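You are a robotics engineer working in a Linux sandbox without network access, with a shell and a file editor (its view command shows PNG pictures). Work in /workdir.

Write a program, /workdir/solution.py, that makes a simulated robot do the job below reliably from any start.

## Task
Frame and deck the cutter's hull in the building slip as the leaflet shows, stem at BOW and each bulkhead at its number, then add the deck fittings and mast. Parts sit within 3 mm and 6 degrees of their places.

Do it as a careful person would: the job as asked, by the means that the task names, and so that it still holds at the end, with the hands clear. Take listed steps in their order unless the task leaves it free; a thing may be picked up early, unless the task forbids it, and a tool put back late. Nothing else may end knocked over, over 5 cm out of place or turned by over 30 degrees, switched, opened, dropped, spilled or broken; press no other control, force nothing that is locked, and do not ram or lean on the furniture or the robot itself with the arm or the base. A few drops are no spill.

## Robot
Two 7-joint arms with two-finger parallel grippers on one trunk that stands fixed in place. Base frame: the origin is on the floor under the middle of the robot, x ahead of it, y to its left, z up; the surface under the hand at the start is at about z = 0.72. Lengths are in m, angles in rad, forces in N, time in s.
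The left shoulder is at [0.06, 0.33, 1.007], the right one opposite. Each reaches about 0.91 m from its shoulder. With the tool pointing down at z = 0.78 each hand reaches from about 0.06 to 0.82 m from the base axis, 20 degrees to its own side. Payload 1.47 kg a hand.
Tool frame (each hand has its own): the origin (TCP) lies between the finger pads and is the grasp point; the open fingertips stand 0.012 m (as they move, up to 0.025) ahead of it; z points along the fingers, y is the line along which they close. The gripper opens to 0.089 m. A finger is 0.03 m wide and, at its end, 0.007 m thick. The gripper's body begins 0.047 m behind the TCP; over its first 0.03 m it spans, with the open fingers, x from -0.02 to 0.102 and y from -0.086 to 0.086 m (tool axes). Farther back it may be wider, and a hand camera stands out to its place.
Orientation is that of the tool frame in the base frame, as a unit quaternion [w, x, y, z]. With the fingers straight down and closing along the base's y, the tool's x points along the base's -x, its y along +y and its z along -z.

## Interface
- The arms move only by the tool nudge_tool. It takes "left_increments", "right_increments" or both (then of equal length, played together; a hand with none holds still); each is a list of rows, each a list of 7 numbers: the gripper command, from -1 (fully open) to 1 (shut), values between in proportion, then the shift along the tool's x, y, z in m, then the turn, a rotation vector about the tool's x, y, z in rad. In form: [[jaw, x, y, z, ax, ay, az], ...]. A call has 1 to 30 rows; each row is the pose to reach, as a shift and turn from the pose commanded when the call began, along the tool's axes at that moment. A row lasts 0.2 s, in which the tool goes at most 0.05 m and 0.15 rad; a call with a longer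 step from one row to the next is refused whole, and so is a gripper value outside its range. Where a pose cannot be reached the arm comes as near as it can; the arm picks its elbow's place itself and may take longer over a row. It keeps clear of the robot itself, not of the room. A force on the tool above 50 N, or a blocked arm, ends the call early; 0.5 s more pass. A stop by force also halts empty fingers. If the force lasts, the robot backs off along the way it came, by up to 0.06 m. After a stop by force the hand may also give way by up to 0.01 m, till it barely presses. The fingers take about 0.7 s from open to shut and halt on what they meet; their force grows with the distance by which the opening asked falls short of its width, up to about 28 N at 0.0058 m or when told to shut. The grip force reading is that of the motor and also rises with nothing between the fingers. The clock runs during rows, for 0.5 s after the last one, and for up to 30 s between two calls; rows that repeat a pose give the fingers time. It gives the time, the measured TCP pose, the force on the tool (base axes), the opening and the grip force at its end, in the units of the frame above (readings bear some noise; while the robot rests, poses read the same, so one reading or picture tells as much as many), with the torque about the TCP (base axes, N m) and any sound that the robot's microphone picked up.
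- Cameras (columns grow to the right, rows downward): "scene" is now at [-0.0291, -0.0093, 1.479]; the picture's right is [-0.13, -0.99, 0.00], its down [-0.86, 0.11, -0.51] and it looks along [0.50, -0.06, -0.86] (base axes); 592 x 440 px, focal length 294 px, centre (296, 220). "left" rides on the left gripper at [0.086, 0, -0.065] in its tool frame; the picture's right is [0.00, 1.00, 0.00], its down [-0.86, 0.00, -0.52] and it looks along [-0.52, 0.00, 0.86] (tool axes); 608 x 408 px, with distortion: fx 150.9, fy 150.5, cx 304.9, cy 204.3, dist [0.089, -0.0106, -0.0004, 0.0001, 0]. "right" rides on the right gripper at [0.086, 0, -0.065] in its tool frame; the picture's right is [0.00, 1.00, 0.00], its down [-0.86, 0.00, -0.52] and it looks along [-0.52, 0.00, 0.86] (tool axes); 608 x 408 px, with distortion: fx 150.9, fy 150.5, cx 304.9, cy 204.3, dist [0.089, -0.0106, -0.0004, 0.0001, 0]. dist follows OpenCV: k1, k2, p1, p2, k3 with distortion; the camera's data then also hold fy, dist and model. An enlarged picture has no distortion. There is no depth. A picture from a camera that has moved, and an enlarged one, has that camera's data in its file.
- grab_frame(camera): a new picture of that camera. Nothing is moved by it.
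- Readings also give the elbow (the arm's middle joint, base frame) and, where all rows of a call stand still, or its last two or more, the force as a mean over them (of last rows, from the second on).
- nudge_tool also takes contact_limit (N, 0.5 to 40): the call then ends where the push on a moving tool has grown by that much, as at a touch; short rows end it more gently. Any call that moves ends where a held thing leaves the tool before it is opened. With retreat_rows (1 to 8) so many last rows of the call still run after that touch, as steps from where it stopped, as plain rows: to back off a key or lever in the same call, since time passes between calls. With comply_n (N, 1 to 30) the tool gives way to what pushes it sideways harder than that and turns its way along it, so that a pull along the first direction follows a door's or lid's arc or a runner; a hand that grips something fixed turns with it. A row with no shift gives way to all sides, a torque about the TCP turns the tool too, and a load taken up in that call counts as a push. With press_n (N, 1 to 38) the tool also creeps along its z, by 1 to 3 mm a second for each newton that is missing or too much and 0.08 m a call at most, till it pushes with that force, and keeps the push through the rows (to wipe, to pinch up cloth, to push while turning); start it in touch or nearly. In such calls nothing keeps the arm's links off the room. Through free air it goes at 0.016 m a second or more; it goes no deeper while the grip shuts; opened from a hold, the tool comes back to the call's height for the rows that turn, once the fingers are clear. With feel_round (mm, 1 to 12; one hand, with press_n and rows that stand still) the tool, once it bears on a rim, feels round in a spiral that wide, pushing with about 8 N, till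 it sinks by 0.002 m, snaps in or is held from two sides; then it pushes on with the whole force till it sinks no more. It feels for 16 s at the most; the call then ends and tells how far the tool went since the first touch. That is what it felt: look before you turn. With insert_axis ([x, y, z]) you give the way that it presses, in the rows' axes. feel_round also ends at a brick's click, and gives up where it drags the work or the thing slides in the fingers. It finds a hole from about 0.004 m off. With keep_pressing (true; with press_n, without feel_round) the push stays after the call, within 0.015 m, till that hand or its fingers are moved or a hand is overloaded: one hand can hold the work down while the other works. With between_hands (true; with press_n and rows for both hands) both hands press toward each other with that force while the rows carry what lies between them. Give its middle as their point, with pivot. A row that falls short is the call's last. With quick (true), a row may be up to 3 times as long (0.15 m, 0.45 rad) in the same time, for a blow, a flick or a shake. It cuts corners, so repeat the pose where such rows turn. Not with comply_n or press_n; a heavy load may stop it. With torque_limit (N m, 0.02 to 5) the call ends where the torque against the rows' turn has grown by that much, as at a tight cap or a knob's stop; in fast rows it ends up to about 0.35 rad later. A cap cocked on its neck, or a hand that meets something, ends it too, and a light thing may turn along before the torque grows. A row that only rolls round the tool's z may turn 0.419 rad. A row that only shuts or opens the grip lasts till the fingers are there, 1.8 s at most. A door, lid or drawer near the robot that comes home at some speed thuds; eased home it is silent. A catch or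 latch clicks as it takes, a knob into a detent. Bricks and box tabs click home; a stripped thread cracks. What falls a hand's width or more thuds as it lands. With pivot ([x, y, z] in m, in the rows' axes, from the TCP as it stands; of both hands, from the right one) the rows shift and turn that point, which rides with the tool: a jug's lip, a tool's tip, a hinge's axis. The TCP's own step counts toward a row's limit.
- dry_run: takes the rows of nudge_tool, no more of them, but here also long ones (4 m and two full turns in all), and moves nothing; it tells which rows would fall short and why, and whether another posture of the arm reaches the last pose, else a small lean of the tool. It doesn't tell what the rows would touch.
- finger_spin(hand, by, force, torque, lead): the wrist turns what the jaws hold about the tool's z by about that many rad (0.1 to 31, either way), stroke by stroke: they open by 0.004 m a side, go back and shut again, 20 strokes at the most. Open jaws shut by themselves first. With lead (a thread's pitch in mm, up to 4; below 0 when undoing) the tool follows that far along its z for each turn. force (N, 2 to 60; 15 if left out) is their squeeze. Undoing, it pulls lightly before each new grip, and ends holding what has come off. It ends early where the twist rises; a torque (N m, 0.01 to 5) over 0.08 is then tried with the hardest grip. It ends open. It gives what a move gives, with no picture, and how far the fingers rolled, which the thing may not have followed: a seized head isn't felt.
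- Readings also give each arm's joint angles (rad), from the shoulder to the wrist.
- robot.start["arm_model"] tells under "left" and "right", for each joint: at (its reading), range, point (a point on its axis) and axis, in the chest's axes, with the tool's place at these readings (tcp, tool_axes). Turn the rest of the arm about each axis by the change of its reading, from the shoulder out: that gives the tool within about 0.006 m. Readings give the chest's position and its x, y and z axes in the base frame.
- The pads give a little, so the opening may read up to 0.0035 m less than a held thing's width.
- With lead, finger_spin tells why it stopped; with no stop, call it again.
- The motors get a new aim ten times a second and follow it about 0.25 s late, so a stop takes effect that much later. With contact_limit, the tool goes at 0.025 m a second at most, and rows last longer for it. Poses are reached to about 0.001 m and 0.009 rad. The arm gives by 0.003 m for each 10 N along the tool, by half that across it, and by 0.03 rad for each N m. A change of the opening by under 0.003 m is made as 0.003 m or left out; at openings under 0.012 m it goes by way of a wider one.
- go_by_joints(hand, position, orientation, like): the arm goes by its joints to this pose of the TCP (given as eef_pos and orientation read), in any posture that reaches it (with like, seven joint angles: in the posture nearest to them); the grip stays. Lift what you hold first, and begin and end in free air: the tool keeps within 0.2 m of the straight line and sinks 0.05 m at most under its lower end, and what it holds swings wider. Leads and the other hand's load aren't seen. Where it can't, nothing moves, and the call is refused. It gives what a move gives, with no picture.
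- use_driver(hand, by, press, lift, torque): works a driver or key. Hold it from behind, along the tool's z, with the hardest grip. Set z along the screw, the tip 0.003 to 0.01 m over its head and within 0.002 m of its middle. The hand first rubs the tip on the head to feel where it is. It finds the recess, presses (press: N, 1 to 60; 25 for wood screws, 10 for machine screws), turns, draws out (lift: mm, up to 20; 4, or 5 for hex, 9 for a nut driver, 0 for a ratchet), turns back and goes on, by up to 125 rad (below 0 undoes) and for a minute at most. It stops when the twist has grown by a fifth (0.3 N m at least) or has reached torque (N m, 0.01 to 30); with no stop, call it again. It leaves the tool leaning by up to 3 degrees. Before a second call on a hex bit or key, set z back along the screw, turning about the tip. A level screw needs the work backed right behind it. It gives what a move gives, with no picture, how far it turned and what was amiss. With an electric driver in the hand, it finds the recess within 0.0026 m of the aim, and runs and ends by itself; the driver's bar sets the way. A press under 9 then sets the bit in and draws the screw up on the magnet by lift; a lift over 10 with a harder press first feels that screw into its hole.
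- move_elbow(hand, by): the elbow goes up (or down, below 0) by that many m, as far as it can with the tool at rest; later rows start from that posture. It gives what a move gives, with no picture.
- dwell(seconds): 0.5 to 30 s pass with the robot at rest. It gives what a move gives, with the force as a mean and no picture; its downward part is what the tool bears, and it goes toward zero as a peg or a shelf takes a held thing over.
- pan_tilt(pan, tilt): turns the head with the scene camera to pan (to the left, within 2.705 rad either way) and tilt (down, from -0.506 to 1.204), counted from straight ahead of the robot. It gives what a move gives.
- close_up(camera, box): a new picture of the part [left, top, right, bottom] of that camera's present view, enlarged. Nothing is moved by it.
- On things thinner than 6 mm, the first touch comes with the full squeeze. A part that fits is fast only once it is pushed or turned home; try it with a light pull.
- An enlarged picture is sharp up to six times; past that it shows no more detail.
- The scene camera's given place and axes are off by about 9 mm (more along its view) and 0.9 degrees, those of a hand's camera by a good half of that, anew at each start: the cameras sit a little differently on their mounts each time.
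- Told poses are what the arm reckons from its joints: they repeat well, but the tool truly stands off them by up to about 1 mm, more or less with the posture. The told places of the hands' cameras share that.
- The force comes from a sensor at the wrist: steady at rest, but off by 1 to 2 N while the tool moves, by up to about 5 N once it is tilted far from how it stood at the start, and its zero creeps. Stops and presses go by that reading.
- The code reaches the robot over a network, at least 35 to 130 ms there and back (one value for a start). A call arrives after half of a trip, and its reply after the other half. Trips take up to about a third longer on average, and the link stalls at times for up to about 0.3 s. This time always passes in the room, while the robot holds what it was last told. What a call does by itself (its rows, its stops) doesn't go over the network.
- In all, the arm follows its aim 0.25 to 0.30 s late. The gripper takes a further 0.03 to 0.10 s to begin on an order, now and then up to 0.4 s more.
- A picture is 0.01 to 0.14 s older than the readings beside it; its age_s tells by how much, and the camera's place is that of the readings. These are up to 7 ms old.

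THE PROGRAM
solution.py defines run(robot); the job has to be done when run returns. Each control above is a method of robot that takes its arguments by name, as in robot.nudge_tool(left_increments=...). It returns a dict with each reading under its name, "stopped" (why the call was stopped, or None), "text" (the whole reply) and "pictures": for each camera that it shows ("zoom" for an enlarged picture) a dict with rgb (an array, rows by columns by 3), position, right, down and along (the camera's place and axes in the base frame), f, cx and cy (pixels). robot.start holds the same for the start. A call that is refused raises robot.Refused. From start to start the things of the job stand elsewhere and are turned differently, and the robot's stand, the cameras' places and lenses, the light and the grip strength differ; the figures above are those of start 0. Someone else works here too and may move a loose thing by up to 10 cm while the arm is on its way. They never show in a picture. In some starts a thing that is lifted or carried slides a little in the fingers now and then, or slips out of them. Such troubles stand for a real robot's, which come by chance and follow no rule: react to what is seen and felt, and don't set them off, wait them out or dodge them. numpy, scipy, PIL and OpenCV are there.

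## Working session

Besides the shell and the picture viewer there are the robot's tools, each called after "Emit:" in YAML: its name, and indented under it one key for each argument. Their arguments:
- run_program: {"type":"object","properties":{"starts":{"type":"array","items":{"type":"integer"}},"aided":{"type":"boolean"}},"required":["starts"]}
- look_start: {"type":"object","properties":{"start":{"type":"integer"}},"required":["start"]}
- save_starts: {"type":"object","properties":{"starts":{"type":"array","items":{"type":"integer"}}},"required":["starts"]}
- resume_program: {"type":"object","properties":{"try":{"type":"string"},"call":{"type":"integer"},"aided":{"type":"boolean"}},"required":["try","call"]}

Start 0 reads:
time: 0.0
left_eef_pos: [0.4745, 0.3395, 0.9732]
left_orientation: [0.0, 0.0, 1.0, 0.0]
left_contact_force: [0.0, 0.0, 0.0]
left_wrist_torque: [0.0, 0.0, 0.0]
left_gripper_width: 0.0887
left_finger_force: 0.2
left_joint angles: [1.265, -0.497, -1.126, 2.197, -0.478, 1.213, -2.773]
left_elbow: [0.0691, 0.459, 1.275]
right_eef_pos: [0.4465, -0.1198, 1.0102]
right_orientation: [0.001, -0.001, 1.0, 0.001]
right_contact_force: [0.0, 0.0, 0.0]
right_wrist_torque: [0.0, 0.0, 0.0]
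right_gripper_width: 0.0887
right_finger_force: 0.1
right_joint angles: [0.737, -0.129, -0.227, 2.053, -0.031, 1.211, -2.62]
right_elbow: [0.0781, -0.3301, 1.3039]
chest position: [0.0001, 0.0002, 1.0068]
chest axes: [[1.0, 0.0, 0.0], [0.0, 1.0, 0.0], [0.0, 0.0, 1.0]]
head pan, tilt: [-0.127, 1.04]
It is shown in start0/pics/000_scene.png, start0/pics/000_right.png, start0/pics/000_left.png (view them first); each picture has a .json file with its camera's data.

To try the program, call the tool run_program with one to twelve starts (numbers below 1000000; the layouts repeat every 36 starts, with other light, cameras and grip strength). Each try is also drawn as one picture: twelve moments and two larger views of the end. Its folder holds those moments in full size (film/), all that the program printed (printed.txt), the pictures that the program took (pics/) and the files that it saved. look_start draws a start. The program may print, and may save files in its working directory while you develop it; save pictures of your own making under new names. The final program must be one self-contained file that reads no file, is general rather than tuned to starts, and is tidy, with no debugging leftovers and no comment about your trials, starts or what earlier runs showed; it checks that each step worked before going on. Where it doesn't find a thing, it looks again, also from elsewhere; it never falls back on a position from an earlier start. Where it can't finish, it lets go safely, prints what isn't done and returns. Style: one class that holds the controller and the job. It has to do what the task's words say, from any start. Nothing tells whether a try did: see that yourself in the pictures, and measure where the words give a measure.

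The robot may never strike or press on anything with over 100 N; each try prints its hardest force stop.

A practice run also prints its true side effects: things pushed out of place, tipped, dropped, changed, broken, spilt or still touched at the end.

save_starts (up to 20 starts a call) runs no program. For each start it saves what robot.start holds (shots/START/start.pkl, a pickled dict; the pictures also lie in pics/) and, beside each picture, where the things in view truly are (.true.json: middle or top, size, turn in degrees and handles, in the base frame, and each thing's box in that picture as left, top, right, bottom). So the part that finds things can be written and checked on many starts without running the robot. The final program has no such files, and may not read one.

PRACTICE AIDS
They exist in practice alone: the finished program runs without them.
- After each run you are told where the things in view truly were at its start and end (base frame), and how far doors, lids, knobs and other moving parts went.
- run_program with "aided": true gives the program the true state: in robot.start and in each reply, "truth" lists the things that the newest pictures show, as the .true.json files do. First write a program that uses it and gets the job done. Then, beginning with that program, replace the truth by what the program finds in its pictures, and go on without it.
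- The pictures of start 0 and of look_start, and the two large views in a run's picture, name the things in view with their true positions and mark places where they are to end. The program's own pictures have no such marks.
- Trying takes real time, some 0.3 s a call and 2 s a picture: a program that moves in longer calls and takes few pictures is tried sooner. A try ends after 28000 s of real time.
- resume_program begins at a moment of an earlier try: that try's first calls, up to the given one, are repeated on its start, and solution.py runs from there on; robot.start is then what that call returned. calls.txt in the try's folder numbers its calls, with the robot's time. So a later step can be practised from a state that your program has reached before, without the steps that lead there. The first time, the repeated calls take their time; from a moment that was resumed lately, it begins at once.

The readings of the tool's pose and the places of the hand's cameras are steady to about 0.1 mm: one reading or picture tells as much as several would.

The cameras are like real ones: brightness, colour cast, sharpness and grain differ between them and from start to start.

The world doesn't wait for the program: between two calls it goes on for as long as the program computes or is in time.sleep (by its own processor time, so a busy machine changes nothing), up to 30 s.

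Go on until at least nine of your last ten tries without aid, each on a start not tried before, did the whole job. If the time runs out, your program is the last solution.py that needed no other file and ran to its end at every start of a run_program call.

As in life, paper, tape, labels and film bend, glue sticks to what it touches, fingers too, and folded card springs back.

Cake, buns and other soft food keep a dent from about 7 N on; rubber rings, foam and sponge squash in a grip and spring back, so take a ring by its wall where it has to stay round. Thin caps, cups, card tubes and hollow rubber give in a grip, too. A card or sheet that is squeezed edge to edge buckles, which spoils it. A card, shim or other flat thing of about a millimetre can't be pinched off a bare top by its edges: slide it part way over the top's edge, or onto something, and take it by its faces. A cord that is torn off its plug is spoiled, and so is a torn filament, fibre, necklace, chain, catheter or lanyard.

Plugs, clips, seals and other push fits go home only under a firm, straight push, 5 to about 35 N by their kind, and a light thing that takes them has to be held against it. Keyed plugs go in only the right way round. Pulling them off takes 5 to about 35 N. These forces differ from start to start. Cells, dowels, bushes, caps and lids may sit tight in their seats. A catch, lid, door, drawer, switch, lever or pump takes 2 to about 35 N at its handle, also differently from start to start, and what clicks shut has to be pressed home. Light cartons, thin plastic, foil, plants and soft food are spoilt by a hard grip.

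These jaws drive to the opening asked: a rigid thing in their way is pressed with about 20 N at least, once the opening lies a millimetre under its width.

```bash
cd /workdir; ls -laR . | head -50; cat start0/pics/*.json; nproc; free -g
```

```text
.:
total 16
drwxr-xr-x  4 agent agent 4096 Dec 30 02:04 .
drwxr-xr-x 22 root  root  4096 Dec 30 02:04 ..
drwxr-xr-x  2 agent agent 4096 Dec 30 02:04 pics
drwxr-xr-x  3 agent agent 4096 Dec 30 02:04 start0

./pics:
total 8
drwxr-xr-x 2 agent agent 4096 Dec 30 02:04 .
drwxr-xr-x 4 agent agent 4096 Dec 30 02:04 ..

./start0:
total 12
drwxr-xr-x 3 agent agent 4096 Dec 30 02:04 .
drwxr-xr-x 4 agent agent 4096 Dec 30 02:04 ..
drwxr-xr-x 2 agent agent 4096 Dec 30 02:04 pics

./start0/pics:
total 1140
drwxr-xr-x 2 agent agent   4096 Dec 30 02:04 .
drwxr-xr-x 3 agent agent   4096 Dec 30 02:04 ..
-rw-r--r-- 1 agent agent    272 Jan  1  1970 000_left.json
-rw-r--r-- 1 agent agent 371830 Jan  1  1970 000_left.png
-rw-r--r-- 1 agent agent    272 Jan  1  1970 000_right.json
-rw-r--r-- 1 agent agent 372256 Jan  1  1970 000_right.png
-rw-r--r-- 1 agent agent    198 Jan  1  1970 000_scene.json
-rw-r--r-- 1 agent agent 399658 Jan  1  1970 000_scene.png
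{"position": [0.3874, 0.3395, 1.0378], "right": [0.0004, 1.0, 0.0012], "down": [0.8564, -0.001, 0.5163], "along": [0.5163, 0.0009, -0.8564], "f": 150.9, "cx": 304.9, "cy": 204.3, "fy": 150.5, "dist": [0.089, -0.0106, -0.0004, 0.0001, 0], "model": "radial", "age_s": 0.036}{"position": [0.36, -0.1205, 1.0752], "right": [-0.0014, 1.0, 0.0027], "down": [0.8552, -0.0003, 0.5184], "along": [0.5184, 0.003, -0.8552], "f": 150.9, "cx": 304.9, "cy": 204.3, "fy": 150.5, "dist": [0.089, -0.0106, -0.0004, 0.0001, 0], "model": "radial", "age_s": 0.042}{"position": [-0.0291, -0.0093, 1.479], "right": [-0.1265, -0.992, 0.0], "down": [-0.8557, 0.1092, -0.5058], "along": [0.5017, -0.064, -0.8627], "f": 294.4, "cx": 296.0, "cy": 220.0, "age_s": 0.032}2
               total        used        free      shared  buff/cache   available
Mem:               3           0           3           0           0           3
Swap:              0           0           0
```

View /workdir/start0/pics/000_scene.png

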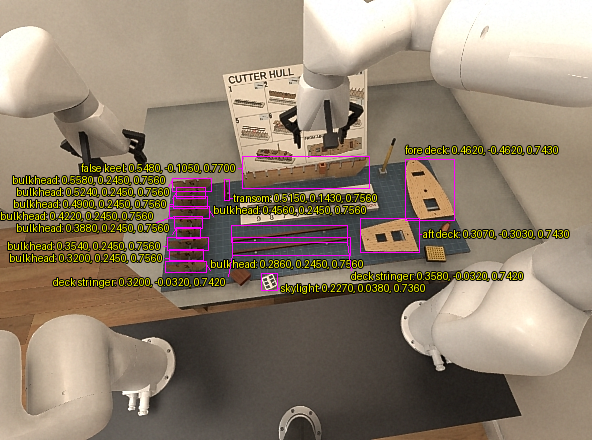

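View /workdir/start0/pics/000_right.png

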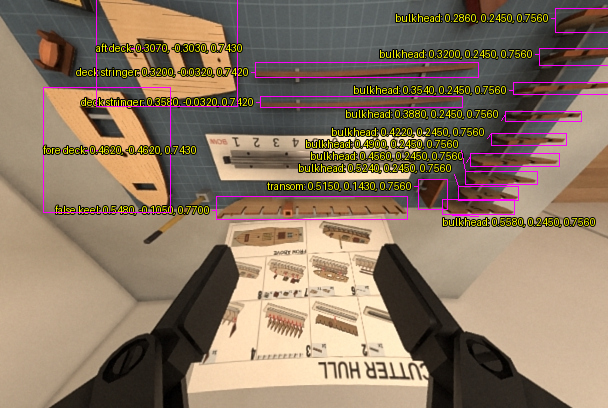

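View /workdir/start0/pics/000_left.png

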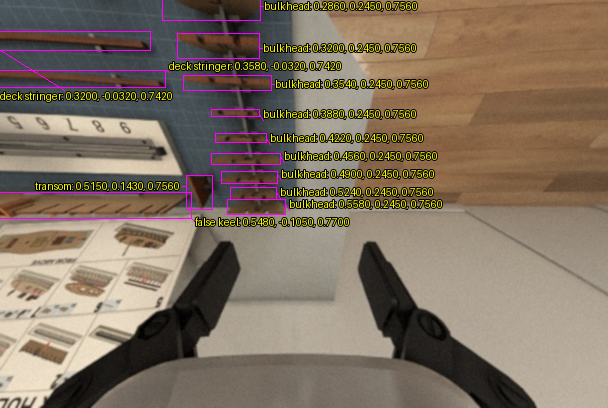

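Emit:
save_starts:
  starts: [0,1,2,3,4,5,6,7,8,9,10,11,12,13,14,15,16,17,18,19]

```text
shots/0: start.pkl, pics/000_scene.true.json, pics/000_right.true.json, pics/000_left.true.json
shots/1: start.pkl, pics/000_scene.true.json, pics/000_right.true.json, pics/000_left.true.json
shots/2: start.pkl, pics/000_scene.true.json, pics/000_right.true.json, pics/000_left.true.json
shots/3: start.pkl, pics/000_scene.true.json, pics/000_right.true.json, pics/000_left.true.json
shots/4: start.pkl, pics/000_scene.true.json, pics/000_right.true.json, pics/000_left.true.json
shots/5: start.pkl, pics/000_scene.true.json, pics/000_right.true.json, pics/000_left.true.json
shots/6: start.pkl, pics/000_scene.true.json, pics/000_right.true.json, pics/000_left.true.json
shots/7: start.pkl, pics/000_scene.true.json, pics/000_right.true.json, pics/000_left.true.json
shots/8: start.pkl, pics/000_scene.true.json, pics/000_right.true.json, pics/000_left.true.json
shots/9: start.pkl, pics/000_scene.true.json, pics/000_right.true.json, pics/000_left.true.json
shots/10: start.pkl, pics/000_scene.true.json, pics/000_right.true.json, pics/000_left.true.json
shots/11: start.pkl, pics/000_scene.true.json, pics/000_right.true.json, pics/000_left.true.json
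shots/12: start.pkl, pics/000_scene.true.json, pics/000_right.true.json, pics/000_left.true.json
shots/13: start.pkl, pics/000_scene.true.json, pics/000_right.true.json, pics/000_left.true.json
shots/14: start.pkl, pics/000_scene.true.json, pics/000_right.true.json, pics/000_left.true.json
shots/15: start.pkl, pics/000_scene.true.json, pics/000_right.true.json, pics/000_left.true.json
shots/16: start.pkl, pics/000_scene.true.json, pics/000_right.true.json, pics/000_left.true.json
shots/17: start.pkl, pics/000_scene.true.json, pics/000_right.true.json, pics/000_left.true.json
shots/18: start.pkl, pics/000_scene.true.json, pics/000_right.true.json, pics/000_left.true.json
shots/19: start.pkl, pics/000_scene.true.json, pics/000_right.true.json, pics/000_left.true.json
```

Emit:
look_start:
  start: 1

```text
time: 0.0
left_eef_pos: [0.4483, 0.1146, 1.0554]
left_orientation: [0.0, 0.0, 1.0, 0.0]
left_contact_force: [0.0, 0.0, 0.0]
left_wrist_torque: [0.0, 0.0, 0.0]
left_gripper_width: 0.0888
left_finger_force: 0.0
left_joint angles: [0.721, -0.124, -0.201, 1.92, -0.024, 1.344, -2.615]
left_elbow: [0.078, 0.3278, 1.3041]
right_eef_pos: [0.4616, -0.3709, 1.0677]
right_orientation: [0.0, -0.001, 1.0, -0.001]
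right_contact_force: [0.0, 0.0, 0.0]
right_wrist_torque: [0.0, 0.0, 0.0]
right_gripper_width: 0.0888
right_finger_force: 0.0
right_joint angles: [-1.068, -0.394, 0.796, 2.009, 0.281, 1.422, 2.786]
right_elbow: [0.055, -0.2429, 1.2919]
chest position: [0.0, 0.0001, 1.007]
chest axes: [[1.0, 0.0, 0.0], [0.0, 1.0, 0.0], [0.0, 0.0, 1.0]]
head pan, tilt: [-0.325, 0.997]
pictures: runs/002_start1/pics/000_scene.png, runs/002_start1/pics/000_right.png, runs/002_start1/pics/000_left.png
```

```bash
cd /workdir; cat shots/0/pics/000_scene.true.json | python3 -m json.tool | head -700; ls shots/0/pics; python3 -c "
import pickle
s=pickle.load(open('shots/0/start.pkl','rb'))
for k,v in s.items():
    if k!='pictures': print(k,v)
"
```

```text
{
    "time_s": 0.0,
    "things": [
        {
            "name": "false keel",
            "centre": [
                0.548,
                -0.105,
                0.77
            ],
            "size": [
                0.386,
                0.018,
                0.082
            ],
            "yaw": -90.0,
            "tilt": 0,
            "foot_top_z": [
                0.729,
                0.811
            ],
            "box": [
                242,
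                156,
                369,
                188
            ]
        },
        {
            "name": "bulkhead",
            "centre": [
                0.388,
                0.245,
                0.756
            ],
            "size": [
                0.005,
                0.062,
                0.054
            ],
            "yaw": 0.0,
            "tilt": 0,
            "foot_top_z": [
                0.729,
                0.783
            ],
            "box": [
                176,
                227,
                200,
                238
            ]
        },
        {
            "name": "bulkhead",
            "centre": [
                0.524,
                0.245,
                0.756
            ],
            "size": [
                0.005,
                0.084,
                0.054
            ],
            "yaw": 0.0,
            "tilt": 0,
            "foot_top_z": [
                0.729,
                0.783
            ],
            "box": [
                176,
                187,
                205,
                198
            ]
        },
        {
            "name": "bulkhead",
            "centre": [
                0.286,
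                0.245,
                0.756
            ],
            "size": [
                0.005,
                0.1,
                0.054
            ],
            "yaw": 0.0,
            "tilt": 0,
            "foot_top_z": [
                0.729,
                0.783
            ],
            "box": [
                165,
                261,
                206,
                272
            ]
        },
        {
            "name": "bulkhead",
            "centre": [
                0.456,
                0.245,
                0.756
            ],
            "size": [
                0.005,
                0.11,
                0.054
            ],
            "yaw": 0.0,
            "tilt": 0,
            "foot_top_z": [
                0.729,
                0.783
            ],
            "box": [
                169,
                206,
                209,
                218
            ]
        },
        {
            "name": "bulkhead",
            "centre": [
                0.558,
                0.245,
                0.756
            ],
            "size": [
                0.005,
                0.114,
                0.054
            ],
            "yaw": 0.0,
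            "tilt": 0,
            "foot_top_z": [
                0.729,
                0.783
            ],
            "box": [
                172,
                178,
                211,
                191
            ]
        },
        {
            "name": "bulkhead",
            "centre": [
                0.354,
                0.245,
                0.756
            ],
            "size": [
                0.005,
                0.106,
                0.054
            ],
            "yaw": 0.0,
            "tilt": 0,
            "foot_top_z": [
                0.729,
                0.783
            ],
            "box": [
                167,
                237,
                208,
                250
            ]
        },
        {
            "name": "bulkhead",
            "centre": [
                0.49,
                0.245,
                0.756
            ],
            "size": [
                0.005,
                0.096,
                0.054
            ],
            "yaw": 0.0,
            "tilt": 0,
            "foot_top_z": [
                0.729,
                0.783
            ],
            "box": [
                173,
                196,
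                207,
                208
            ]
        },
        {
            "name": "bulkhead",
            "centre": [
                0.32,
                0.245,
                0.756
            ],
            "size": [
                0.005,
                0.088,
                0.054
            ],
            "yaw": 0.0,
            "tilt": 0,
            "foot_top_z": [
                0.729,
                0.783
            ],
            "box": [
                169,
                249,
                203,
                260
            ]
        },
        {
            "name": "bulkhead",
            "centre": [
                0.422,
                0.245,
                0.756
            ],
            "size": [
                0.005,
                0.076,
                0.054
            ],
            "yaw": 0.0,
            "tilt": 0,
            "foot_top_z": [
                0.729,
                0.783
            ],
            "box": [
                174,
                216,
                202,
                228
            ]
        },
        {
            "name": "transom",
            "centre": [
                0.515,
                0.143,
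                0.756
            ],
            "size": [
                0.005,
                0.066,
                0.054
            ],
            "yaw": -90.0,
            "tilt": 0,
            "foot_top_z": [
                0.729,
                0.783
            ],
            "box": [
                224,
                179,
                229,
                200
            ]
        },
        {
            "name": "deck stringer",
            "centre": [
                0.358,
                -0.032,
                0.742
            ],
            "size": [
                0.33,
                0.006,
                0.01
            ],
            "yaw": -90.0,
            "tilt": 0,
            "foot_top_z": [
                0.737,
                0.747
            ],
            "box": [
                231,
                225,
                347,
                242
            ]
        },
        {
            "name": "deck stringer",
            "centre": [
                0.32,
                -0.032,
                0.742
            ],
            "size": [
                0.33,
                0.006,
                0.01
            ],
            "yaw": -90.0,
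            "tilt": 0,
            "foot_top_z": [
                0.737,
                0.747
            ],
            "box": [
                232,
                237,
                350,
                255
            ]
        },
        {
            "name": "aft deck",
            "centre": [
                0.307,
                -0.303,
                0.743
            ],
            "size": [
                0.143,
                0.106,
                0.005
            ],
            "yaw": -90.0,
            "tilt": 0,
            "foot_top_z": [
                0.741,
                0.746
            ],
            "box": [
                360,
                218,
                419,
                252
            ]
        },
        {
            "name": "fore deck",
            "centre": [
                0.462,
                -0.462,
                0.743
            ],
            "size": [
                0.224,
                0.114,
                0.005
            ],
            "yaw": 0.0,
            "tilt": 0,
            "foot_top_z": [
                0.741,
                0.746
            ],
            "box": [
                405,
                159,
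                454,
                220
            ]
        },
        {
            "name": "skylight",
            "centre": [
                0.227,
                0.038,
                0.736
            ],
            "size": [
                0.034,
                0.032,
                0.022
            ],
            "yaw": 18.0,
            "tilt": 29,
            "foot_top_z": [
                0.718,
                0.754
            ],
            "box": [
                261,
                273,
                277,
                290
            ]
        }
    ]
}
000_left.json
000_left.png
000_left.true.json
000_right.json
000_right.png
000_right.true.json
000_scene.json
000_scene.png
000_scene.true.json
stopped None
text time: 0.0
left_eef_pos: [0.4745, 0.3395, 0.9732]
left_orientation: [0.0, 0.0, 1.0, 0.0]
left_contact_force: [0.0, 0.0, 0.0]
left_wrist_torque: [0.0, 0.0, 0.0]
left_gripper_width: 0.0887
left_finger_force: 0.2
left_joint angles: [1.265, -0.497, -1.126, 2.197, -0.478, 1.213, -2.773]
left_elbow: [0.0691, 0.459, 1.275]
right_eef_pos: [0.4465, -0.1198, 1.0102]
right_orientation: [0.001, -0.001, 1.0, 0.001]
right_contact_force: [0.0, 0.0, 0.0]
right_wrist_torque: [0.0, 0.0, 0.0]
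right_gripper_width: 0.0887
right_finger_force: 0.1
right_joint angles: [0.737, -0.129, -0.227, 2.053, -0.031, 1.211, -2.62]
right_elbow: [0.0781, -0.3301, 1.3039]
chest position: [0.0001, 0.0002, 1.0068]
chest axes: [[1.0, 0.0, 0.0], [0.0, 1.0, 0.0], [0.0, 0.0, 1.0]]
head pan, tilt: [-0.127, 1.04]
time 0.0
left_eef_pos [0.4745, 0.3395, 0.9732]
left_orientation [0.0, 0.0, 1.0, 0.0]
left_contact_force [0.0, 0.0, 0.0]
left_wrist_torque [0.0, 0.0, 0.0]
left_gripper_width 0.0887
left_finger_force 0.2
left_joint angles [1.265, -0.497, -1.126, 2.197, -0.478, 1.213, -2.773]
left_elbow [0.0691, 0.459, 1.275]
right_eef_pos [0.4465, -0.1198, 1.0102]
right_orientation [0.001, -0.001, 1.0, 0.001]
right_contact_force [0.0, 0.0, 0.0]
right_wrist_torque [0.0, 0.0, 0.0]
right_gripper_width 0.0887
right_finger_force 0.1
right_joint angles [0.737, -0.129, -0.227, 2.053, -0.031, 1.211, -2.62]
right_elbow [0.0781, -0.3301, 1.3039]
chest position [0.0001, 0.0002, 1.0068]
chest axes [[1.0, 0.0, 0.0], [0.0, 1.0, 0.0], [0.0, 0.0, 1.0]]
head pan, tilt [-0.127, 1.04]
arm_model {'left': {'at': [1.26536, -0.49672, -1.12661, 2.19772, -0.47752, 1.21353, -2.77246], 'range': [[-3.05433, 3.05433], [-2.02458, 2.05949], [-3.05433, 3.05433], [-0.05236, 3.15905], [-3.05433, 3.05433], [-1.65806, 3.10669], [-3.05433, 3.05433]], 'point': [[0.06, 0.33, 0.0], [0.06, 0.33, 0.0], [0.018, 0.4632, 0.2576], [0.0692, 0.4585, 0.2683], [0.4037, 0.367, 0.213], [0.4037, 0.367, 0.213], [0.4745, 0.3396, 0.116]], 'axis': [[0.0, 0.0, -1.0], [0.9537, 0.3007, 0.0], [0.1433, -0.4545, -0.8792], [0.1711, 0.8863, -0.4303], [-0.8735, 0.3385, 0.3499], [0.3615, 0.9324, 0.0002], [0.0001, -0.0003, 1.0]], 'slides': [False, False, False, False, False, False, False], 'tcp': [0.4745, 0.3396, -0.0338], 'tool_axes': [[-1.0, 0.0007, 0.0001], [0.0008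, 1.0, 0.0003], [-0.0001, 0.0003, -1.0]]}, 'right': {'at': [0.7367, -0.12915, -0.22602, 2.05321, -0.03072, 1.21143, -2.61974], 'range': [[-3.05433, 3.05433], [-2.02458, 2.05949], [-3.05433, 3.05433], [-0.05236, 3.15905], [-3.05433, 3.05433], [-1.65806, 3.10669], [-3.05433, 3.05433]], 'point': [[0.06, -0.33, 0.0], [0.06, -0.33, 0.0], [0.0321, -0.3553, 0.2906], [0.0776, -0.33, 0.2971], [0.3802, -0.1582, 0.2502], [0.3802, -0.1582, 0.2502], [0.4463, -0.12, 0.1534]], 'axis': [[0.0, 0.0, 1.0], [-0.6718, 0.7407, 0.0], [-0.0953, -0.0865, 0.9917], [-0.4901, 0.8712, 0.0288], [0.8118, 0.4682, -0.3489], [-0.4996, 0.8663, 0.0001], [0.0024, 0.0015, -1.0]], 'slides': [False, False, False, False, False, False, False], 'tcp': [0.4466, -0.1198, 0.0037], 'tool_axes': [[-1.0, -0.0014, -0.0024], [-0.0014, 1.0, 0.0015], [0.0024, 0.0015, -1.0]]}}
```

View /workdir/runs/002_start1/pics/000_scene.png

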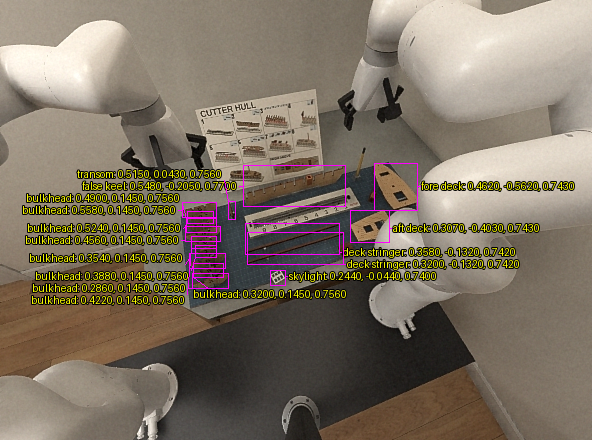

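Emit:
save_starts:
  starts: [20,21,22,23,24,25,26,27,28,29,30,31,32,33,34,35]

```text
shots/20: start.pkl, pics/000_scene.true.json, pics/000_right.true.json, pics/000_left.true.json
shots/21: start.pkl, pics/000_scene.true.json, pics/000_right.true.json, pics/000_left.true.json
shots/22: start.pkl, pics/000_scene.true.json, pics/000_right.true.json, pics/000_left.true.json
shots/23: start.pkl, pics/000_scene.true.json, pics/000_right.true.json, pics/000_left.true.json
shots/24: start.pkl, pics/000_scene.true.json, pics/000_right.true.json, pics/000_left.true.json
shots/25: start.pkl, pics/000_scene.true.json, pics/000_right.true.json, pics/000_left.true.json
shots/26: start.pkl, pics/000_scene.true.json, pics/000_right.true.json, pics/000_left.true.json
shots/27: start.pkl, pics/000_scene.true.json, pics/000_right.true.json, pics/000_left.true.json
shots/28: start.pkl, pics/000_scene.true.json, pics/000_right.true.json, pics/000_left.true.json
shots/29: start.pkl, pics/000_scene.true.json, pics/000_right.true.json, pics/000_left.true.json
shots/30: start.pkl, pics/000_scene.true.json, pics/000_right.true.json, pics/000_left.true.json
shots/31: start.pkl, pics/000_scene.true.json, pics/000_right.true.json, pics/000_left.true.json
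shots/32: start.pkl, pics/000_scene.true.json, pics/000_right.true.json, pics/000_left.true.json
shots/33: start.pkl, pics/000_scene.true.json, pics/000_right.true.json, pics/000_left.true.json
shots/34: start.pkl, pics/000_scene.true.json, pics/000_right.true.json, pics/000_left.true.json
shots/35: start.pkl, pics/000_scene.true.json, pics/000_right.true.json, pics/000_left.true.json
```

```bash
cd /workdir; cat > tab.py <<'E'
import json,pickle,glob
for s in range(36):
    seen={}
    for c in ['scene','left','right']:
        for t in json.load(open(f'shots/{s}/pics/000_{c}.true.json'))['things']:
            seen[(t['name'],tuple(t['centre']))]=t
    st=pickle.load(open(f'shots/{s}/start.pkl','rb'))
    print(s,st['left_eef_pos'],st['right_eef_pos'],st['head pan, tilt'],st['chest position'])
    b=sorted([(t['centre'][0],t['size'][1],t['centre'][1],t['yaw']) for t in seen.values() if t['name']=='bulkhead'])
    print('   B',b[0][0],b[0][2],b[0][3],[int(x[1]*1000) for x in b])
    print('   ',' | '.join(f"{t['name']} {t['centre']} {t['yaw']} {t['tilt']}"+(str(t['size']) if t['name'] not in('false keel','transom','deck stringer','aft deck','fore deck') else '') for t in seen.values() if t['name']!='bulkhead'))
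E
python3 tab.py; python3 -c "import cv2,scipy,numpy,sys;print(cv2.__version__,scipy.__version__,numpy.__version__,sys.version)"; pip list 2>/dev/null
```

```text
0 [0.4745, 0.3395, 0.9732] [0.4465, -0.1198, 1.0102] [-0.127, 1.04] [0.0001, 0.0002, 1.0068]
   B 0.286 0.245 0.0 [100, 88, 106, 62, 76, 110, 96, 84, 114]
    false keel [0.548, -0.105, 0.77] -90.0 0 | transom [0.515, 0.143, 0.756] -90.0 0 | deck stringer [0.358, -0.032, 0.742] -90.0 0 | deck stringer [0.32, -0.032, 0.742] -90.0 0 | aft deck [0.307, -0.303, 0.743] -90.0 0 | fore deck [0.462, -0.462, 0.743] 0.0 0 | skylight [0.227, 0.038, 0.736] 18.0 29[0.034, 0.032, 0.022]
1 [0.4483, 0.1146, 1.0554] [0.4616, -0.3709, 1.0677] [-0.325, 0.997] [0.0, 0.0001, 1.007]
   B 0.286 0.145 0.0 [100, 88, 106, 62, 76, 110, 96, 84, 114]
    false keel [0.548, -0.205, 0.77] -90.0 0 | transom [0.515, 0.043, 0.756] -90.0 0 | deck stringer [0.358, -0.132, 0.742] -90.0 0 | deck stringer [0.32, -0.132, 0.742] -90.0 0 | aft deck [0.307, -0.403, 0.743] -90.0 0 | fore deck [0.462, -0.562, 0.743] 0.0 0 | skylight [0.244, -0.044, 0.74] 103.0 0[0.034, 0.032, 0.022]
2 [0.4598, 0.245, 0.9887] [0.4124, -0.2106, 1.0795] [-0.276, 0.997] [0.0001, 0.0, 1.0071]
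   B 0.286 0.195 0.0 [100, 88, 106, 62, 76, 110, 96, 84, 114]
    false keel [0.548, -0.155, 0.77] -90.0 0 | transom [0.515, 0.093, 0.756] -90.0 0 | deck stringer [0.358, -0.082, 0.742] -90.0 0 | deck stringer [0.32, -0.082, 0.742] -90.0 0 | aft deck [0.307, -0.353, 0.743] -90.0 0 | fore deck [0.462, -0.512, 0.743] 0.0 0 | skylight [0.266, -0.14, 0.74] 65.0 0[0.034, 0.032, 0.022]
3 [0.3958, 0.2395, 1.0793] [0.4457, -0.1227, 0.9935] [-0.159, 0.934] [0.0001, 0.0001, 1.0071]
   B 0.386 0.295 0.0 [100, 88, 106, 62, 76, 110, 96, 84, 114]
    false keel [0.648, -0.055, 0.77] -90.0 0 | transom [0.615, 0.193, 0.756] -90.0 0 | deck stringer [0.458, 0.018, 0.742] -90.0 0 | deck stringer [0.42, 0.018, 0.742] -90.0 0 | aft deck [0.407, -0.253, 0.743] -90.0 0 | fore deck [0.562, -0.412, 0.743] 0.0 0 | skylight [0.381, -0.122, 0.74] -14.0 0[0.034, 0.032, 0.022]
4 [0.4227, 0.1884, 1.0364] [0.4291, -0.1737, 1.0395] [-0.272, 0.97] [-0.0001, -0.0001, 1.0071]
   B 0.336 0.245 0.0 [100, 88, 106, 62, 76, 110, 96, 84, 114]
    false keel [0.598, -0.105, 0.77] -90.0 0 | transom [0.565, 0.143, 0.756] -90.0 0 | deck stringer [0.408, -0.032, 0.742] -90.0 0 | deck stringer [0.37, -0.032, 0.742] -90.0 0 | aft deck [0.357, -0.303, 0.743] -90.0 0 | fore deck [0.512, -0.462, 0.743] 0.0 0 | skylight [0.333, -0.06, 0.74] 177.0 0[0.034, 0.032, 0.022]
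5 [0.3905, 0.0293, 1.079] [0.4791, -0.4283, 1.0008] [-0.38, 0.984] [-0.0001, -0.0, 1.007]
   B 0.286 0.095 0.0 [100, 88, 106, 62, 76, 110, 96, 84, 114]
    false keel [0.548, -0.255, 0.77] -90.0 0 | transom [0.515, -0.007, 0.756] -90.0 0 | deck stringer [0.358, -0.182, 0.742] -90.0 0 | deck stringer [0.32, -0.182, 0.742] -90.0 0 | aft deck [0.307, -0.453, 0.743] -90.0 0 | fore deck [0.462, -0.612, 0.743] 0.0 0 | skylight [0.229, -0.12, 0.736] -102.0 38[0.034, 0.032, 0.022]
6 [0.4497, 0.1065, 0.9889] [0.4212, -0.1916, 1.0185] [-0.208, 0.935] [0.0001, -0.0, 1.007]
   B 0.386 0.195 0.0 [100, 88, 106, 62, 76, 110, 96, 84, 114]
    false keel [0.648, -0.155, 0.77] -90.0 0 | transom [0.615, 0.093, 0.756] -90.0 0 | deck stringer [0.458, -0.082, 0.742] -90.0 0 | deck stringer [0.42, -0.082, 0.742] -90.0 0 | aft deck [0.407, -0.353, 0.743] -90.0 0 | fore deck [0.562, -0.512, 0.743] 0.0 0 | skylight [0.342, 0.011, 0.74] -179.0 0[0.034, 0.032, 0.022]
7 [0.4309, 0.1694, 1.0723] [0.4356, -0.1576, 1.0642] [-0.157, 0.977] [0.0001, -0.0001, 1.0071]
   B 0.336 0.295 0.0 [100, 88, 106, 62, 76, 110, 96, 84, 114]
    false keel [0.598, -0.055, 0.77] -90.0 0 | transom [0.565, 0.193, 0.756] -90.0 0 | deck stringer [0.408, 0.018, 0.742] -90.0 0 | deck stringer [0.37, 0.018, 0.742] -90.0 0 | aft deck [0.357, -0.253, 0.743] -90.0 0 | fore deck [0.512, -0.412, 0.743] 0.0 0 | skylight [0.292, 0.29, 0.74] 13.0 0[0.034, 0.032, 0.022]
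8 [0.4158, 0.2029, 1.0742] [0.4343, -0.2577, 1.0787] [-0.279, 0.988] [-0.0, 0.0, 1.007]
   B 0.336 0.195 0.0 [100, 88, 106, 62, 76, 110, 96, 84, 114]
    false keel [0.598, -0.155, 0.77] -90.0 0 | transom [0.565, 0.093, 0.756] -90.0 0 | deck stringer [0.408, -0.082, 0.742] -90.0 0 | deck stringer [0.37, -0.082, 0.742] -90.0 0 | aft deck [0.357, -0.353, 0.743] -90.0 0 | fore deck [0.512, -0.512, 0.743] 0.0 0 | skylight [0.278, 0.132, 0.736] -22.0 21[0.034, 0.032, 0.022]
9 [0.4051, 0.2236, 1.0576] [0.4416, -0.1388, 0.9989] [-0.03, 1.047] [0.0001, -0.0001, 1.007]
   B 0.286 0.295 0.0 [100, 88, 106, 62, 76, 110, 96, 84, 114]
    false keel [0.548, -0.055, 0.77] -90.0 0 | transom [0.515, 0.193, 0.756] -90.0 0 | deck stringer [0.358, 0.018, 0.742] -90.0 0 | deck stringer [0.32, 0.018, 0.742] -90.0 0 | aft deck [0.307, -0.253, 0.743] -90.0 0 | fore deck [0.462, -0.412, 0.743] 0.0 0 | skylight [0.266, 0.024, 0.74] 98.0 0[0.034, 0.032, 0.022]
10 [0.4354, 0.1565, 1.0632] [0.3997, -0.2336, 1.0611] [-0.428, 0.888] [-0.0001, 0.0001, 1.0071]
   B 0.286 0.195 0.0 [100, 88, 106, 62, 76, 110, 96, 84, 114]
    false keel [0.548, -0.155, 0.77] -90.0 0 | transom [0.515, 0.093, 0.756] -90.0 0 | deck stringer [0.358, -0.082, 0.742] -90.0 0 | deck stringer [0.32, -0.082, 0.742] -90.0 0 | aft deck [0.307, -0.353, 0.743] -90.0 0 | fore deck [0.462, -0.512, 0.743] 0.0 0 | skylight [0.245, 0.093, 0.74] -176.0 0[0.034, 0.032, 0.022]
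11 [0.4595, 0.2803, 1.0396] [0.4455, -0.1247, 1.0378] [-0.063, 0.993] [0.0, 0.0, 1.0071]
   B 0.336 0.245 0.0 [100, 88, 106, 62, 76, 110, 96, 84, 114]
    false keel [0.598, -0.105, 0.77] -90.0 0 | transom [0.565, 0.143, 0.756] -90.0 0 | deck stringer [0.408, -0.032, 0.742] -90.0 0 | deck stringer [0.37, -0.032, 0.742] -90.0 0 | aft deck [0.357, -0.303, 0.743] -90.0 0 | fore deck [0.512, -0.462, 0.743] 0.0 0 | skylight [0.296, 0.216, 0.74] -13.0 0[0.034, 0.032, 0.022]
12 [0.4039, 0.225, 1.044] [0.4389, -0.1474, 1.0662] [-0.227, 0.967] [-0.0, -0.0, 1.007]
   B 0.336 0.245 0.0 [100, 88, 106, 62, 76, 110, 96, 84, 114]
    false keel [0.598, -0.105, 0.77] -90.0 0 | transom [0.565, 0.143, 0.756] -90.0 0 | deck stringer [0.408, -0.032, 0.742] -90.0 0 | deck stringer [0.37, -0.032, 0.742] -90.0 0 | aft deck [0.357, -0.303, 0.743] -90.0 0 | fore deck [0.512, -0.462, 0.743] 0.0 0 | skylight [0.293, -0.059, 0.74] 105.0 0[0.034, 0.032, 0.022]
13 [0.4512, 0.2349, 1.0178] [0.4408, -0.1403, 1.0423] [-0.269, 1.005] [-0.0, 0.0, 1.0069]
   B 0.286 0.245 0.0 [100, 88, 106, 62, 76, 110, 96, 84, 114]
    false keel [0.548, -0.105, 0.77] -90.0 0 | transom [0.515, 0.143, 0.756] -90.0 0 | deck stringer [0.358, -0.032, 0.742] -90.0 0 | deck stringer [0.32, -0.032, 0.742] -90.0 0 | aft deck [0.307, -0.303, 0.743] -90.0 0 | fore deck [0.462, -0.462, 0.743] 0.0 0 | skylight [0.231, -0.097, 0.736] -3.0 37[0.034, 0.032, 0.022]
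14 [0.5608, 0.2276, 0.9951] [0.3779, -0.1025, 1.0739] [-0.239, 1.016] [0.0, 0.0, 1.007]
   B 0.286 0.295 0.0 [100, 88, 106, 62, 76, 110, 96, 84, 114]
    false keel [0.548, -0.055, 0.77] -90.0 0 | transom [0.515, 0.193, 0.756] -90.0 0 | deck stringer [0.358, 0.018, 0.742] -90.0 0 | deck stringer [0.32, 0.018, 0.742] -90.0 0 | aft deck [0.307, -0.253, 0.743] -90.0 0 | fore deck [0.462, -0.412, 0.743] 0.0 0 | skylight [0.241, 0.037, 0.74] 95.0 0[0.034, 0.032, 0.022]
15 [0.4382, 0.1502, 1.0213] [0.4358, -0.1566, 1.056] [-0.243, 0.904] [0.0, -0.0002, 1.007]
   B 0.486 0.195 0.0 [100, 88, 106, 62, 76, 110, 96, 84, 114]
    false keel [0.748, -0.155, 0.77] -90.0 0 | transom [0.715, 0.093, 0.756] -90.0 0 | deck stringer [0.558, -0.082, 0.742] -90.0 0 | deck stringer [0.52, -0.082, 0.742] -90.0 0 | aft deck [0.507, -0.353, 0.743] -90.0 0 | fore deck [0.662, -0.512, 0.743] 0.0 0 | skylight [0.467, 0.091, 0.74] -105.0 0[0.034, 0.032, 0.022]
16 [0.4434, 0.1314, 1.0547] [0.4187, -0.2557, 1.0445] [-0.356, 0.909] [-0.0001, -0.0, 1.0071]
   B 0.386 0.195 0.0 [100, 88, 106, 62, 76, 110, 96, 84, 114]
    false keel [0.648, -0.155, 0.77] -90.0 0 | transom [0.615, 0.093, 0.756] -90.0 0 | deck stringer [0.458, -0.082, 0.742] -90.0 0 | deck stringer [0.42, -0.082, 0.742] -90.0 0 | aft deck [0.407, -0.353, 0.743] -90.0 0 | fore deck [0.562, -0.512, 0.743] 0.0 0 | skylight [0.33, -0.018, 0.737] -34.0 22[0.034, 0.032, 0.022]
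17 [0.3987, 0.2348, 1.0631] [0.4481, -0.1154, 1.0458] [-0.168, 1.031] [-0.0001, 0.0002, 1.0071]
   B 0.286 0.295 0.0 [100, 88, 106, 62, 76, 110, 96, 84, 114]
    false keel [0.548, -0.055, 0.77] -90.0 0 | transom [0.515, 0.193, 0.756] -90.0 0 | deck stringer [0.358, 0.018, 0.742] -90.0 0 | deck stringer [0.32, 0.018, 0.742] -90.0 0 | aft deck [0.307, -0.253, 0.743] -90.0 0 | fore deck [0.462, -0.412, 0.743] 0.0 0 | skylight [0.247, 0.22, 0.74] 70.0 0[0.034, 0.032, 0.022]
18 [0.5306, 0.1908, 0.9714] [0.4077, -0.2191, 1.063] [-0.304, 1.007] [-0.0001, -0.0, 1.0069]
   B 0.286 0.195 0.0 [100, 88, 106, 62, 76, 110, 96, 84, 114]
    false keel [0.548, -0.155, 0.77] -90.0 0 | transom [0.515, 0.093, 0.756] -90.0 0 | deck stringer [0.358, -0.082, 0.742] -90.0 0 | deck stringer [0.32, -0.082, 0.742] -90.0 0 | aft deck [0.307, -0.353, 0.743] -90.0 0 | fore deck [0.462, -0.512, 0.743] 0.0 0 | skylight [0.265, 0.108, 0.74] 117.0 0[0.034, 0.032, 0.022]
19 [0.425, 0.1832, 1.0598] [0.4322, -0.1665, 1.048] [-0.281, 1.011] [0.0001, 0.0001, 1.0069]
   B 0.286 0.195 0.0 [100, 88, 106, 62, 76, 110, 96, 84, 114]
    false keel [0.548, -0.155, 0.77] -90.0 0 | transom [0.515, 0.093, 0.756] -90.0 0 | deck stringer [0.358, -0.082, 0.742] -90.0 0 | deck stringer [0.32, -0.082, 0.742] -90.0 0 | aft deck [0.307, -0.353, 0.743] -90.0 0 | fore deck [0.462, -0.512, 0.743] 0.0 0 | skylight [0.267, -0.235, 0.74] 153.0 0[0.034, 0.032, 0.022]
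20 [0.3783, 0.1015, 1.0638] [0.5408, -0.2446, 0.9695] [-0.304, 1.037] [-0.0002, 0.0, 1.007]
   B 0.286 0.145 0.0 [100, 88, 106, 62, 76, 110, 96, 84, 114]
    false keel [0.548, -0.205, 0.77] -90.0 0 | transom [0.515, 0.043, 0.756] -90.0 0 | deck stringer [0.358, -0.132, 0.742] -90.0 0 | deck stringer [0.32, -0.132, 0.742] -90.0 0 | aft deck [0.307, -0.403, 0.743] -90.0 0 | fore deck [0.462, -0.562, 0.743] 0.0 0 | skylight [0.247, -0.02, 0.74] -46.0 0[0.034, 0.032, 0.022]
21 [0.422, 0.2848, 1.0125] [0.4458, -0.123, 0.9942] [-0.157, 1.051] [-0.0001, 0.0001, 1.0071]
   B 0.286 0.295 0.0 [100, 88, 106, 62, 76, 110, 96, 84, 114]
    false keel [0.548, -0.055, 0.77] -90.0 0 | transom [0.515, 0.193, 0.756] -90.0 0 | deck stringer [0.358, 0.018, 0.742] -90.0 0 | deck stringer [0.32, 0.018, 0.742] -90.0 0 | aft deck [0.307, -0.253, 0.743] -90.0 0 | fore deck [0.462, -0.412, 0.743] 0.0 0 | skylight [0.225, 0.285, 0.735] 12.0 24[0.034, 0.032, 0.022]
22 [0.4891, 0.2154, 0.9806] [0.4656, -0.2315, 1.0065] [-0.314, 0.89] [-0.0002, 0.0, 1.007]
   B 0.386 0.195 0.0 [100, 88, 106, 62, 76, 110, 96, 84, 114]
    false keel [0.648, -0.155, 0.77] -90.0 0 | transom [0.615, 0.093, 0.756] -90.0 0 | deck stringer [0.458, -0.082, 0.742] -90.0 0 | deck stringer [0.42, -0.082, 0.742] -90.0 0 | aft deck [0.407, -0.353, 0.743] -90.0 0 | fore deck [0.562, -0.512, 0.743] 0.0 0 | skylight [0.508, 0.115, 0.74] 44.0 0[0.034, 0.032, 0.022]
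23 [0.4929, 0.2065, 0.9769] [0.4274, -0.1773, 1.0697] [-0.271, 0.873] [0.0, -0.0002, 1.007]
   B 0.436 0.245 0.0 [100, 88, 106, 62, 76, 110, 96, 84, 114]
    false keel [0.698, -0.105, 0.77] -90.0 0 | transom [0.665, 0.143, 0.756] -90.0 0 | deck stringer [0.508, -0.032, 0.742] -90.0 0 | deck stringer [0.47, -0.032, 0.742] -90.0 0 | aft deck [0.457, -0.303, 0.743] -90.0 0 | fore deck [0.612, -0.462, 0.743] 0.0 0 | skylight [0.415, -0.089, 0.74] -70.0 0[0.034, 0.032, 0.022]
24 [0.4877, 0.2186, 1.005] [0.5152, -0.322, 0.9875] [-0.3, 0.988] [0.0002, -0.0003, 1.007]
   B 0.286 0.195 0.0 [100, 88, 106, 62, 76, 110, 96, 84, 114]
    false keel [0.548, -0.155, 0.77] -90.0 0 | transom [0.515, 0.093, 0.756] -90.0 0 | deck stringer [0.358, -0.082, 0.742] -90.0 0 | deck stringer [0.32, -0.082, 0.742] -90.0 0 | aft deck [0.307, -0.353, 0.743] -90.0 0 | fore deck [0.462, -0.512, 0.743] 0.0 0 | skylight [0.244, 0.066, 0.74] 77.0 0[0.034, 0.032, 0.022]
25 [0.4385, 0.2306, 1.0605] [0.4319, -0.1663, 0.9956] [-0.248, 1.028] [0.0001, 0.0001, 1.007]
   B 0.286 0.245 0.0 [100, 88, 106, 62, 76, 110, 96, 84, 114]
    false keel [0.548, -0.105, 0.77] -90.0 0 | transom [0.515, 0.143, 0.756] -90.0 0 | deck stringer [0.358, -0.032, 0.742] -90.0 0 | deck stringer [0.32, -0.032, 0.742] -90.0 0 | aft deck [0.307, -0.303, 0.743] -90.0 0 | fore deck [0.462, -0.462, 0.743] 0.0 0 | skylight [0.249, 0.238, 0.74] 124.0 0[0.034, 0.032, 0.022]
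26 [0.4166, 0.2014, 1.0602] [0.4368, -0.1529, 1.0139] [-0.185, 0.97] [0.0001, -0.0001, 1.007]
   B 0.336 0.245 0.0 [100, 88, 106, 62, 76, 110, 96, 84, 114]
    false keel [0.598, -0.105, 0.77] -90.0 0 | transom [0.565, 0.143, 0.756] -90.0 0 | deck stringer [0.408, -0.032, 0.742] -90.0 0 | deck stringer [0.37, -0.032, 0.742] -90.0 0 | aft deck [0.357, -0.303, 0.743] -90.0 0 | fore deck [0.512, -0.462, 0.743] 0.0 0 | skylight [0.307, 0.074, 0.74] 83.0 0[0.034, 0.032, 0.022]
27 [0.4457, 0.1256, 1.0049] [0.4802, -0.2395, 1.0002] [-0.461, 0.862] [-0.0001, 0.0002, 1.007]
   B 0.336 0.145 0.0 [100, 88, 106, 62, 76, 110, 96, 84, 114]
    false keel [0.598, -0.205, 0.77] -90.0 0 | transom [0.565, 0.043, 0.756] -90.0 0 | deck stringer [0.408, -0.132, 0.742] -90.0 0 | deck stringer [0.37, -0.132, 0.742] -90.0 0 | aft deck [0.357, -0.403, 0.743] -90.0 0 | fore deck [0.512, -0.562, 0.743] 0.0 0 | skylight [0.313, -0.232, 0.74] -16.0 0[0.034, 0.032, 0.022]
28 [0.4438, 0.1303, 1.0261] [0.4145, -0.2058, 1.0192] [-0.185, 0.773] [-0.0, -0.0, 1.007]
   B 0.386 0.145 0.0 [100, 88, 106, 62, 76, 110, 96, 84, 114]
    false keel [0.648, -0.205, 0.77] -90.0 0 | transom [0.615, 0.043, 0.756] -90.0 0 | deck stringer [0.458, -0.132, 0.742] -90.0 0 | deck stringer [0.42, -0.132, 0.742] -90.0 0 | aft deck [0.407, -0.403, 0.743] -90.0 0 | fore deck [0.562, -0.562, 0.743] 0.0 0 | skylight [0.351, -0.154, 0.74] 32.0 0[0.034, 0.032, 0.022]
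29 [0.4614, 0.0311, 0.9842] [0.4287, -0.3337, 1.0791] [-0.386, 0.946] [0.0001, 0.0001, 1.0072]
   B 0.336 0.095 0.0 [100, 88, 106, 62, 76, 110, 96, 84, 114]
    false keel [0.598, -0.255, 0.77] -90.0 0 | transom [0.565, -0.007, 0.756] -90.0 0 | deck stringer [0.408, -0.182, 0.742] -90.0 0 | deck stringer [0.37, -0.182, 0.742] -90.0 0 | aft deck [0.357, -0.453, 0.743] -90.0 0 | fore deck [0.512, -0.612, 0.743] 0.0 0 | skylight [0.333, -0.066, 0.74] 21.0 0[0.034, 0.032, 0.022]
30 [0.37, 0.1278, 1.0771] [0.425, -0.3228, 1.0113] [-0.387, 0.969] [0.0001, 0.0001, 1.0069]
   B 0.336 0.145 0.0 [100, 88, 106, 62, 76, 110, 96, 84, 114]
    false keel [0.598, -0.205, 0.77] -90.0 0 | transom [0.565, 0.043, 0.756] -90.0 0 | deck stringer [0.408, -0.132, 0.742] -90.0 0 | deck stringer [0.37, -0.132, 0.742] -90.0 0 | aft deck [0.357, -0.403, 0.743] -90.0 0 | fore deck [0.512, -0.562, 0.743] 0.0 0 | skylight [0.299, 0.038, 0.74] -41.0 0[0.034, 0.032, 0.022]
31 [0.4417, 0.1383, 0.9915] [0.4894, -0.2685, 1.0166] [-0.295, 0.918] [-0.0001, -0.0001, 1.0069]
   B 0.386 0.145 0.0 [100, 88, 106, 62, 76, 110, 96, 84, 114]
    false keel [0.648, -0.205, 0.77] -90.0 0 | transom [0.615, 0.043, 0.756] -90.0 0 | deck stringer [0.458, -0.132, 0.742] -90.0 0 | deck stringer [0.42, -0.132, 0.742] -90.0 0 | aft deck [0.407, -0.403, 0.743] -90.0 0 | fore deck [0.562, -0.562, 0.743] 0.0 0 | skylight [0.383, -0.021, 0.74] -164.0 0[0.034, 0.032, 0.022]
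32 [0.4851, 0.2235, 0.9738] [0.4833, -0.1754, 0.9758] [-0.194, 0.983] [-0.0001, -0.0, 1.0068]
   B 0.336 0.245 0.0 [100, 88, 106, 62, 76, 110, 96, 84, 114]
    false keel [0.598, -0.105, 0.77] -90.0 0 | transom [0.565, 0.143, 0.756] -90.0 0 | deck stringer [0.408, -0.032, 0.742] -90.0 0 | deck stringer [0.37, -0.032, 0.742] -90.0 0 | aft deck [0.357, -0.303, 0.743] -90.0 0 | fore deck [0.512, -0.462, 0.743] 0.0 0 | skylight [0.298, 0.0, 0.74] -23.0 0[0.034, 0.032, 0.022]
33 [0.4335, 0.1615, 1.0702] [0.4264, -0.2442, 1.0499] [-0.335, 0.998] [0.0001, -0.0, 1.0069]
   B 0.286 0.195 0.0 [100, 88, 106, 62, 76, 110, 96, 84, 114]
    false keel [0.548, -0.155, 0.77] -90.0 0 | transom [0.515, 0.093, 0.756] -90.0 0 | deck stringer [0.358, -0.082, 0.742] -90.0 0 | deck stringer [0.32, -0.082, 0.742] -90.0 0 | aft deck [0.307, -0.353, 0.743] -90.0 0 | fore deck [0.462, -0.512, 0.743] 0.0 0 | skylight [0.255, -0.128, 0.74] 44.0 0[0.034, 0.032, 0.022]
34 [0.414, 0.2069, 1.0174] [0.4367, -0.1535, 1.0304] [-0.143, 0.939] [0.0001, -0.0, 1.0069]
   B 0.386 0.245 0.0 [100, 88, 106, 62, 76, 110, 96, 84, 114]
    false keel [0.648, -0.105, 0.77] -90.0 0 | transom [0.615, 0.143, 0.756] -90.0 0 | deck stringer [0.458, -0.032, 0.742] -90.0 0 | deck stringer [0.42, -0.032, 0.742] -90.0 0 | aft deck [0.407, -0.303, 0.743] -90.0 0 | fore deck [0.562, -0.462, 0.743] 0.0 0 | skylight [0.348, 0.099, 0.74] -108.0 0[0.034, 0.032, 0.022]
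35 [0.3766, 0.2691, 1.079] [0.4503, -0.1054, 0.9898] [-0.143, 1.042] [0.0, -0.0001, 1.0068]
   B 0.286 0.295 0.0 [100, 88, 106, 62, 76, 110, 96, 84, 114]
    false keel [0.548, -0.055, 0.77] -90.0 0 | transom [0.515, 0.193, 0.756] -90.0 0 | deck stringer [0.358, 0.018, 0.742] -90.0 0 | deck stringer [0.32, 0.018, 0.742] -90.0 0 | aft deck [0.307, -0.253, 0.743] -90.0 0 | fore deck [0.462, -0.412, 0.743] 0.0 0 | skylight [0.229, 0.148, 0.735] -91.0 30[0.034, 0.032, 0.022]
4.12.0 1.16.1 2.3.5 3.13.15 (main, Aug  5 2026, 12:25:43) [GCC 15.3.0]
```

```bash
cd /workdir; cat > mont.py <<'E'
import pickle,numpy as np,cv2
for g in range(3):
    ims=[]
    for s in range(g*12,g*12+12):
        st=pickle.load(open(f'shots/{s}/start.pkl','rb'))
        im=st['pictures']['scene']['rgb'][...,::-1].copy()
        cv2.putText(im,str(s),(10,30),0,1,(0,0,255),2)
        ims.append(im)
    M=np.vstack([np.hstack(ims[i*3:i*3+3]) for i in range(4)])
    cv2.imwrite(f'pics/m{g}.png',M)
E
python3 mont.py
```

```text
(no output)
```

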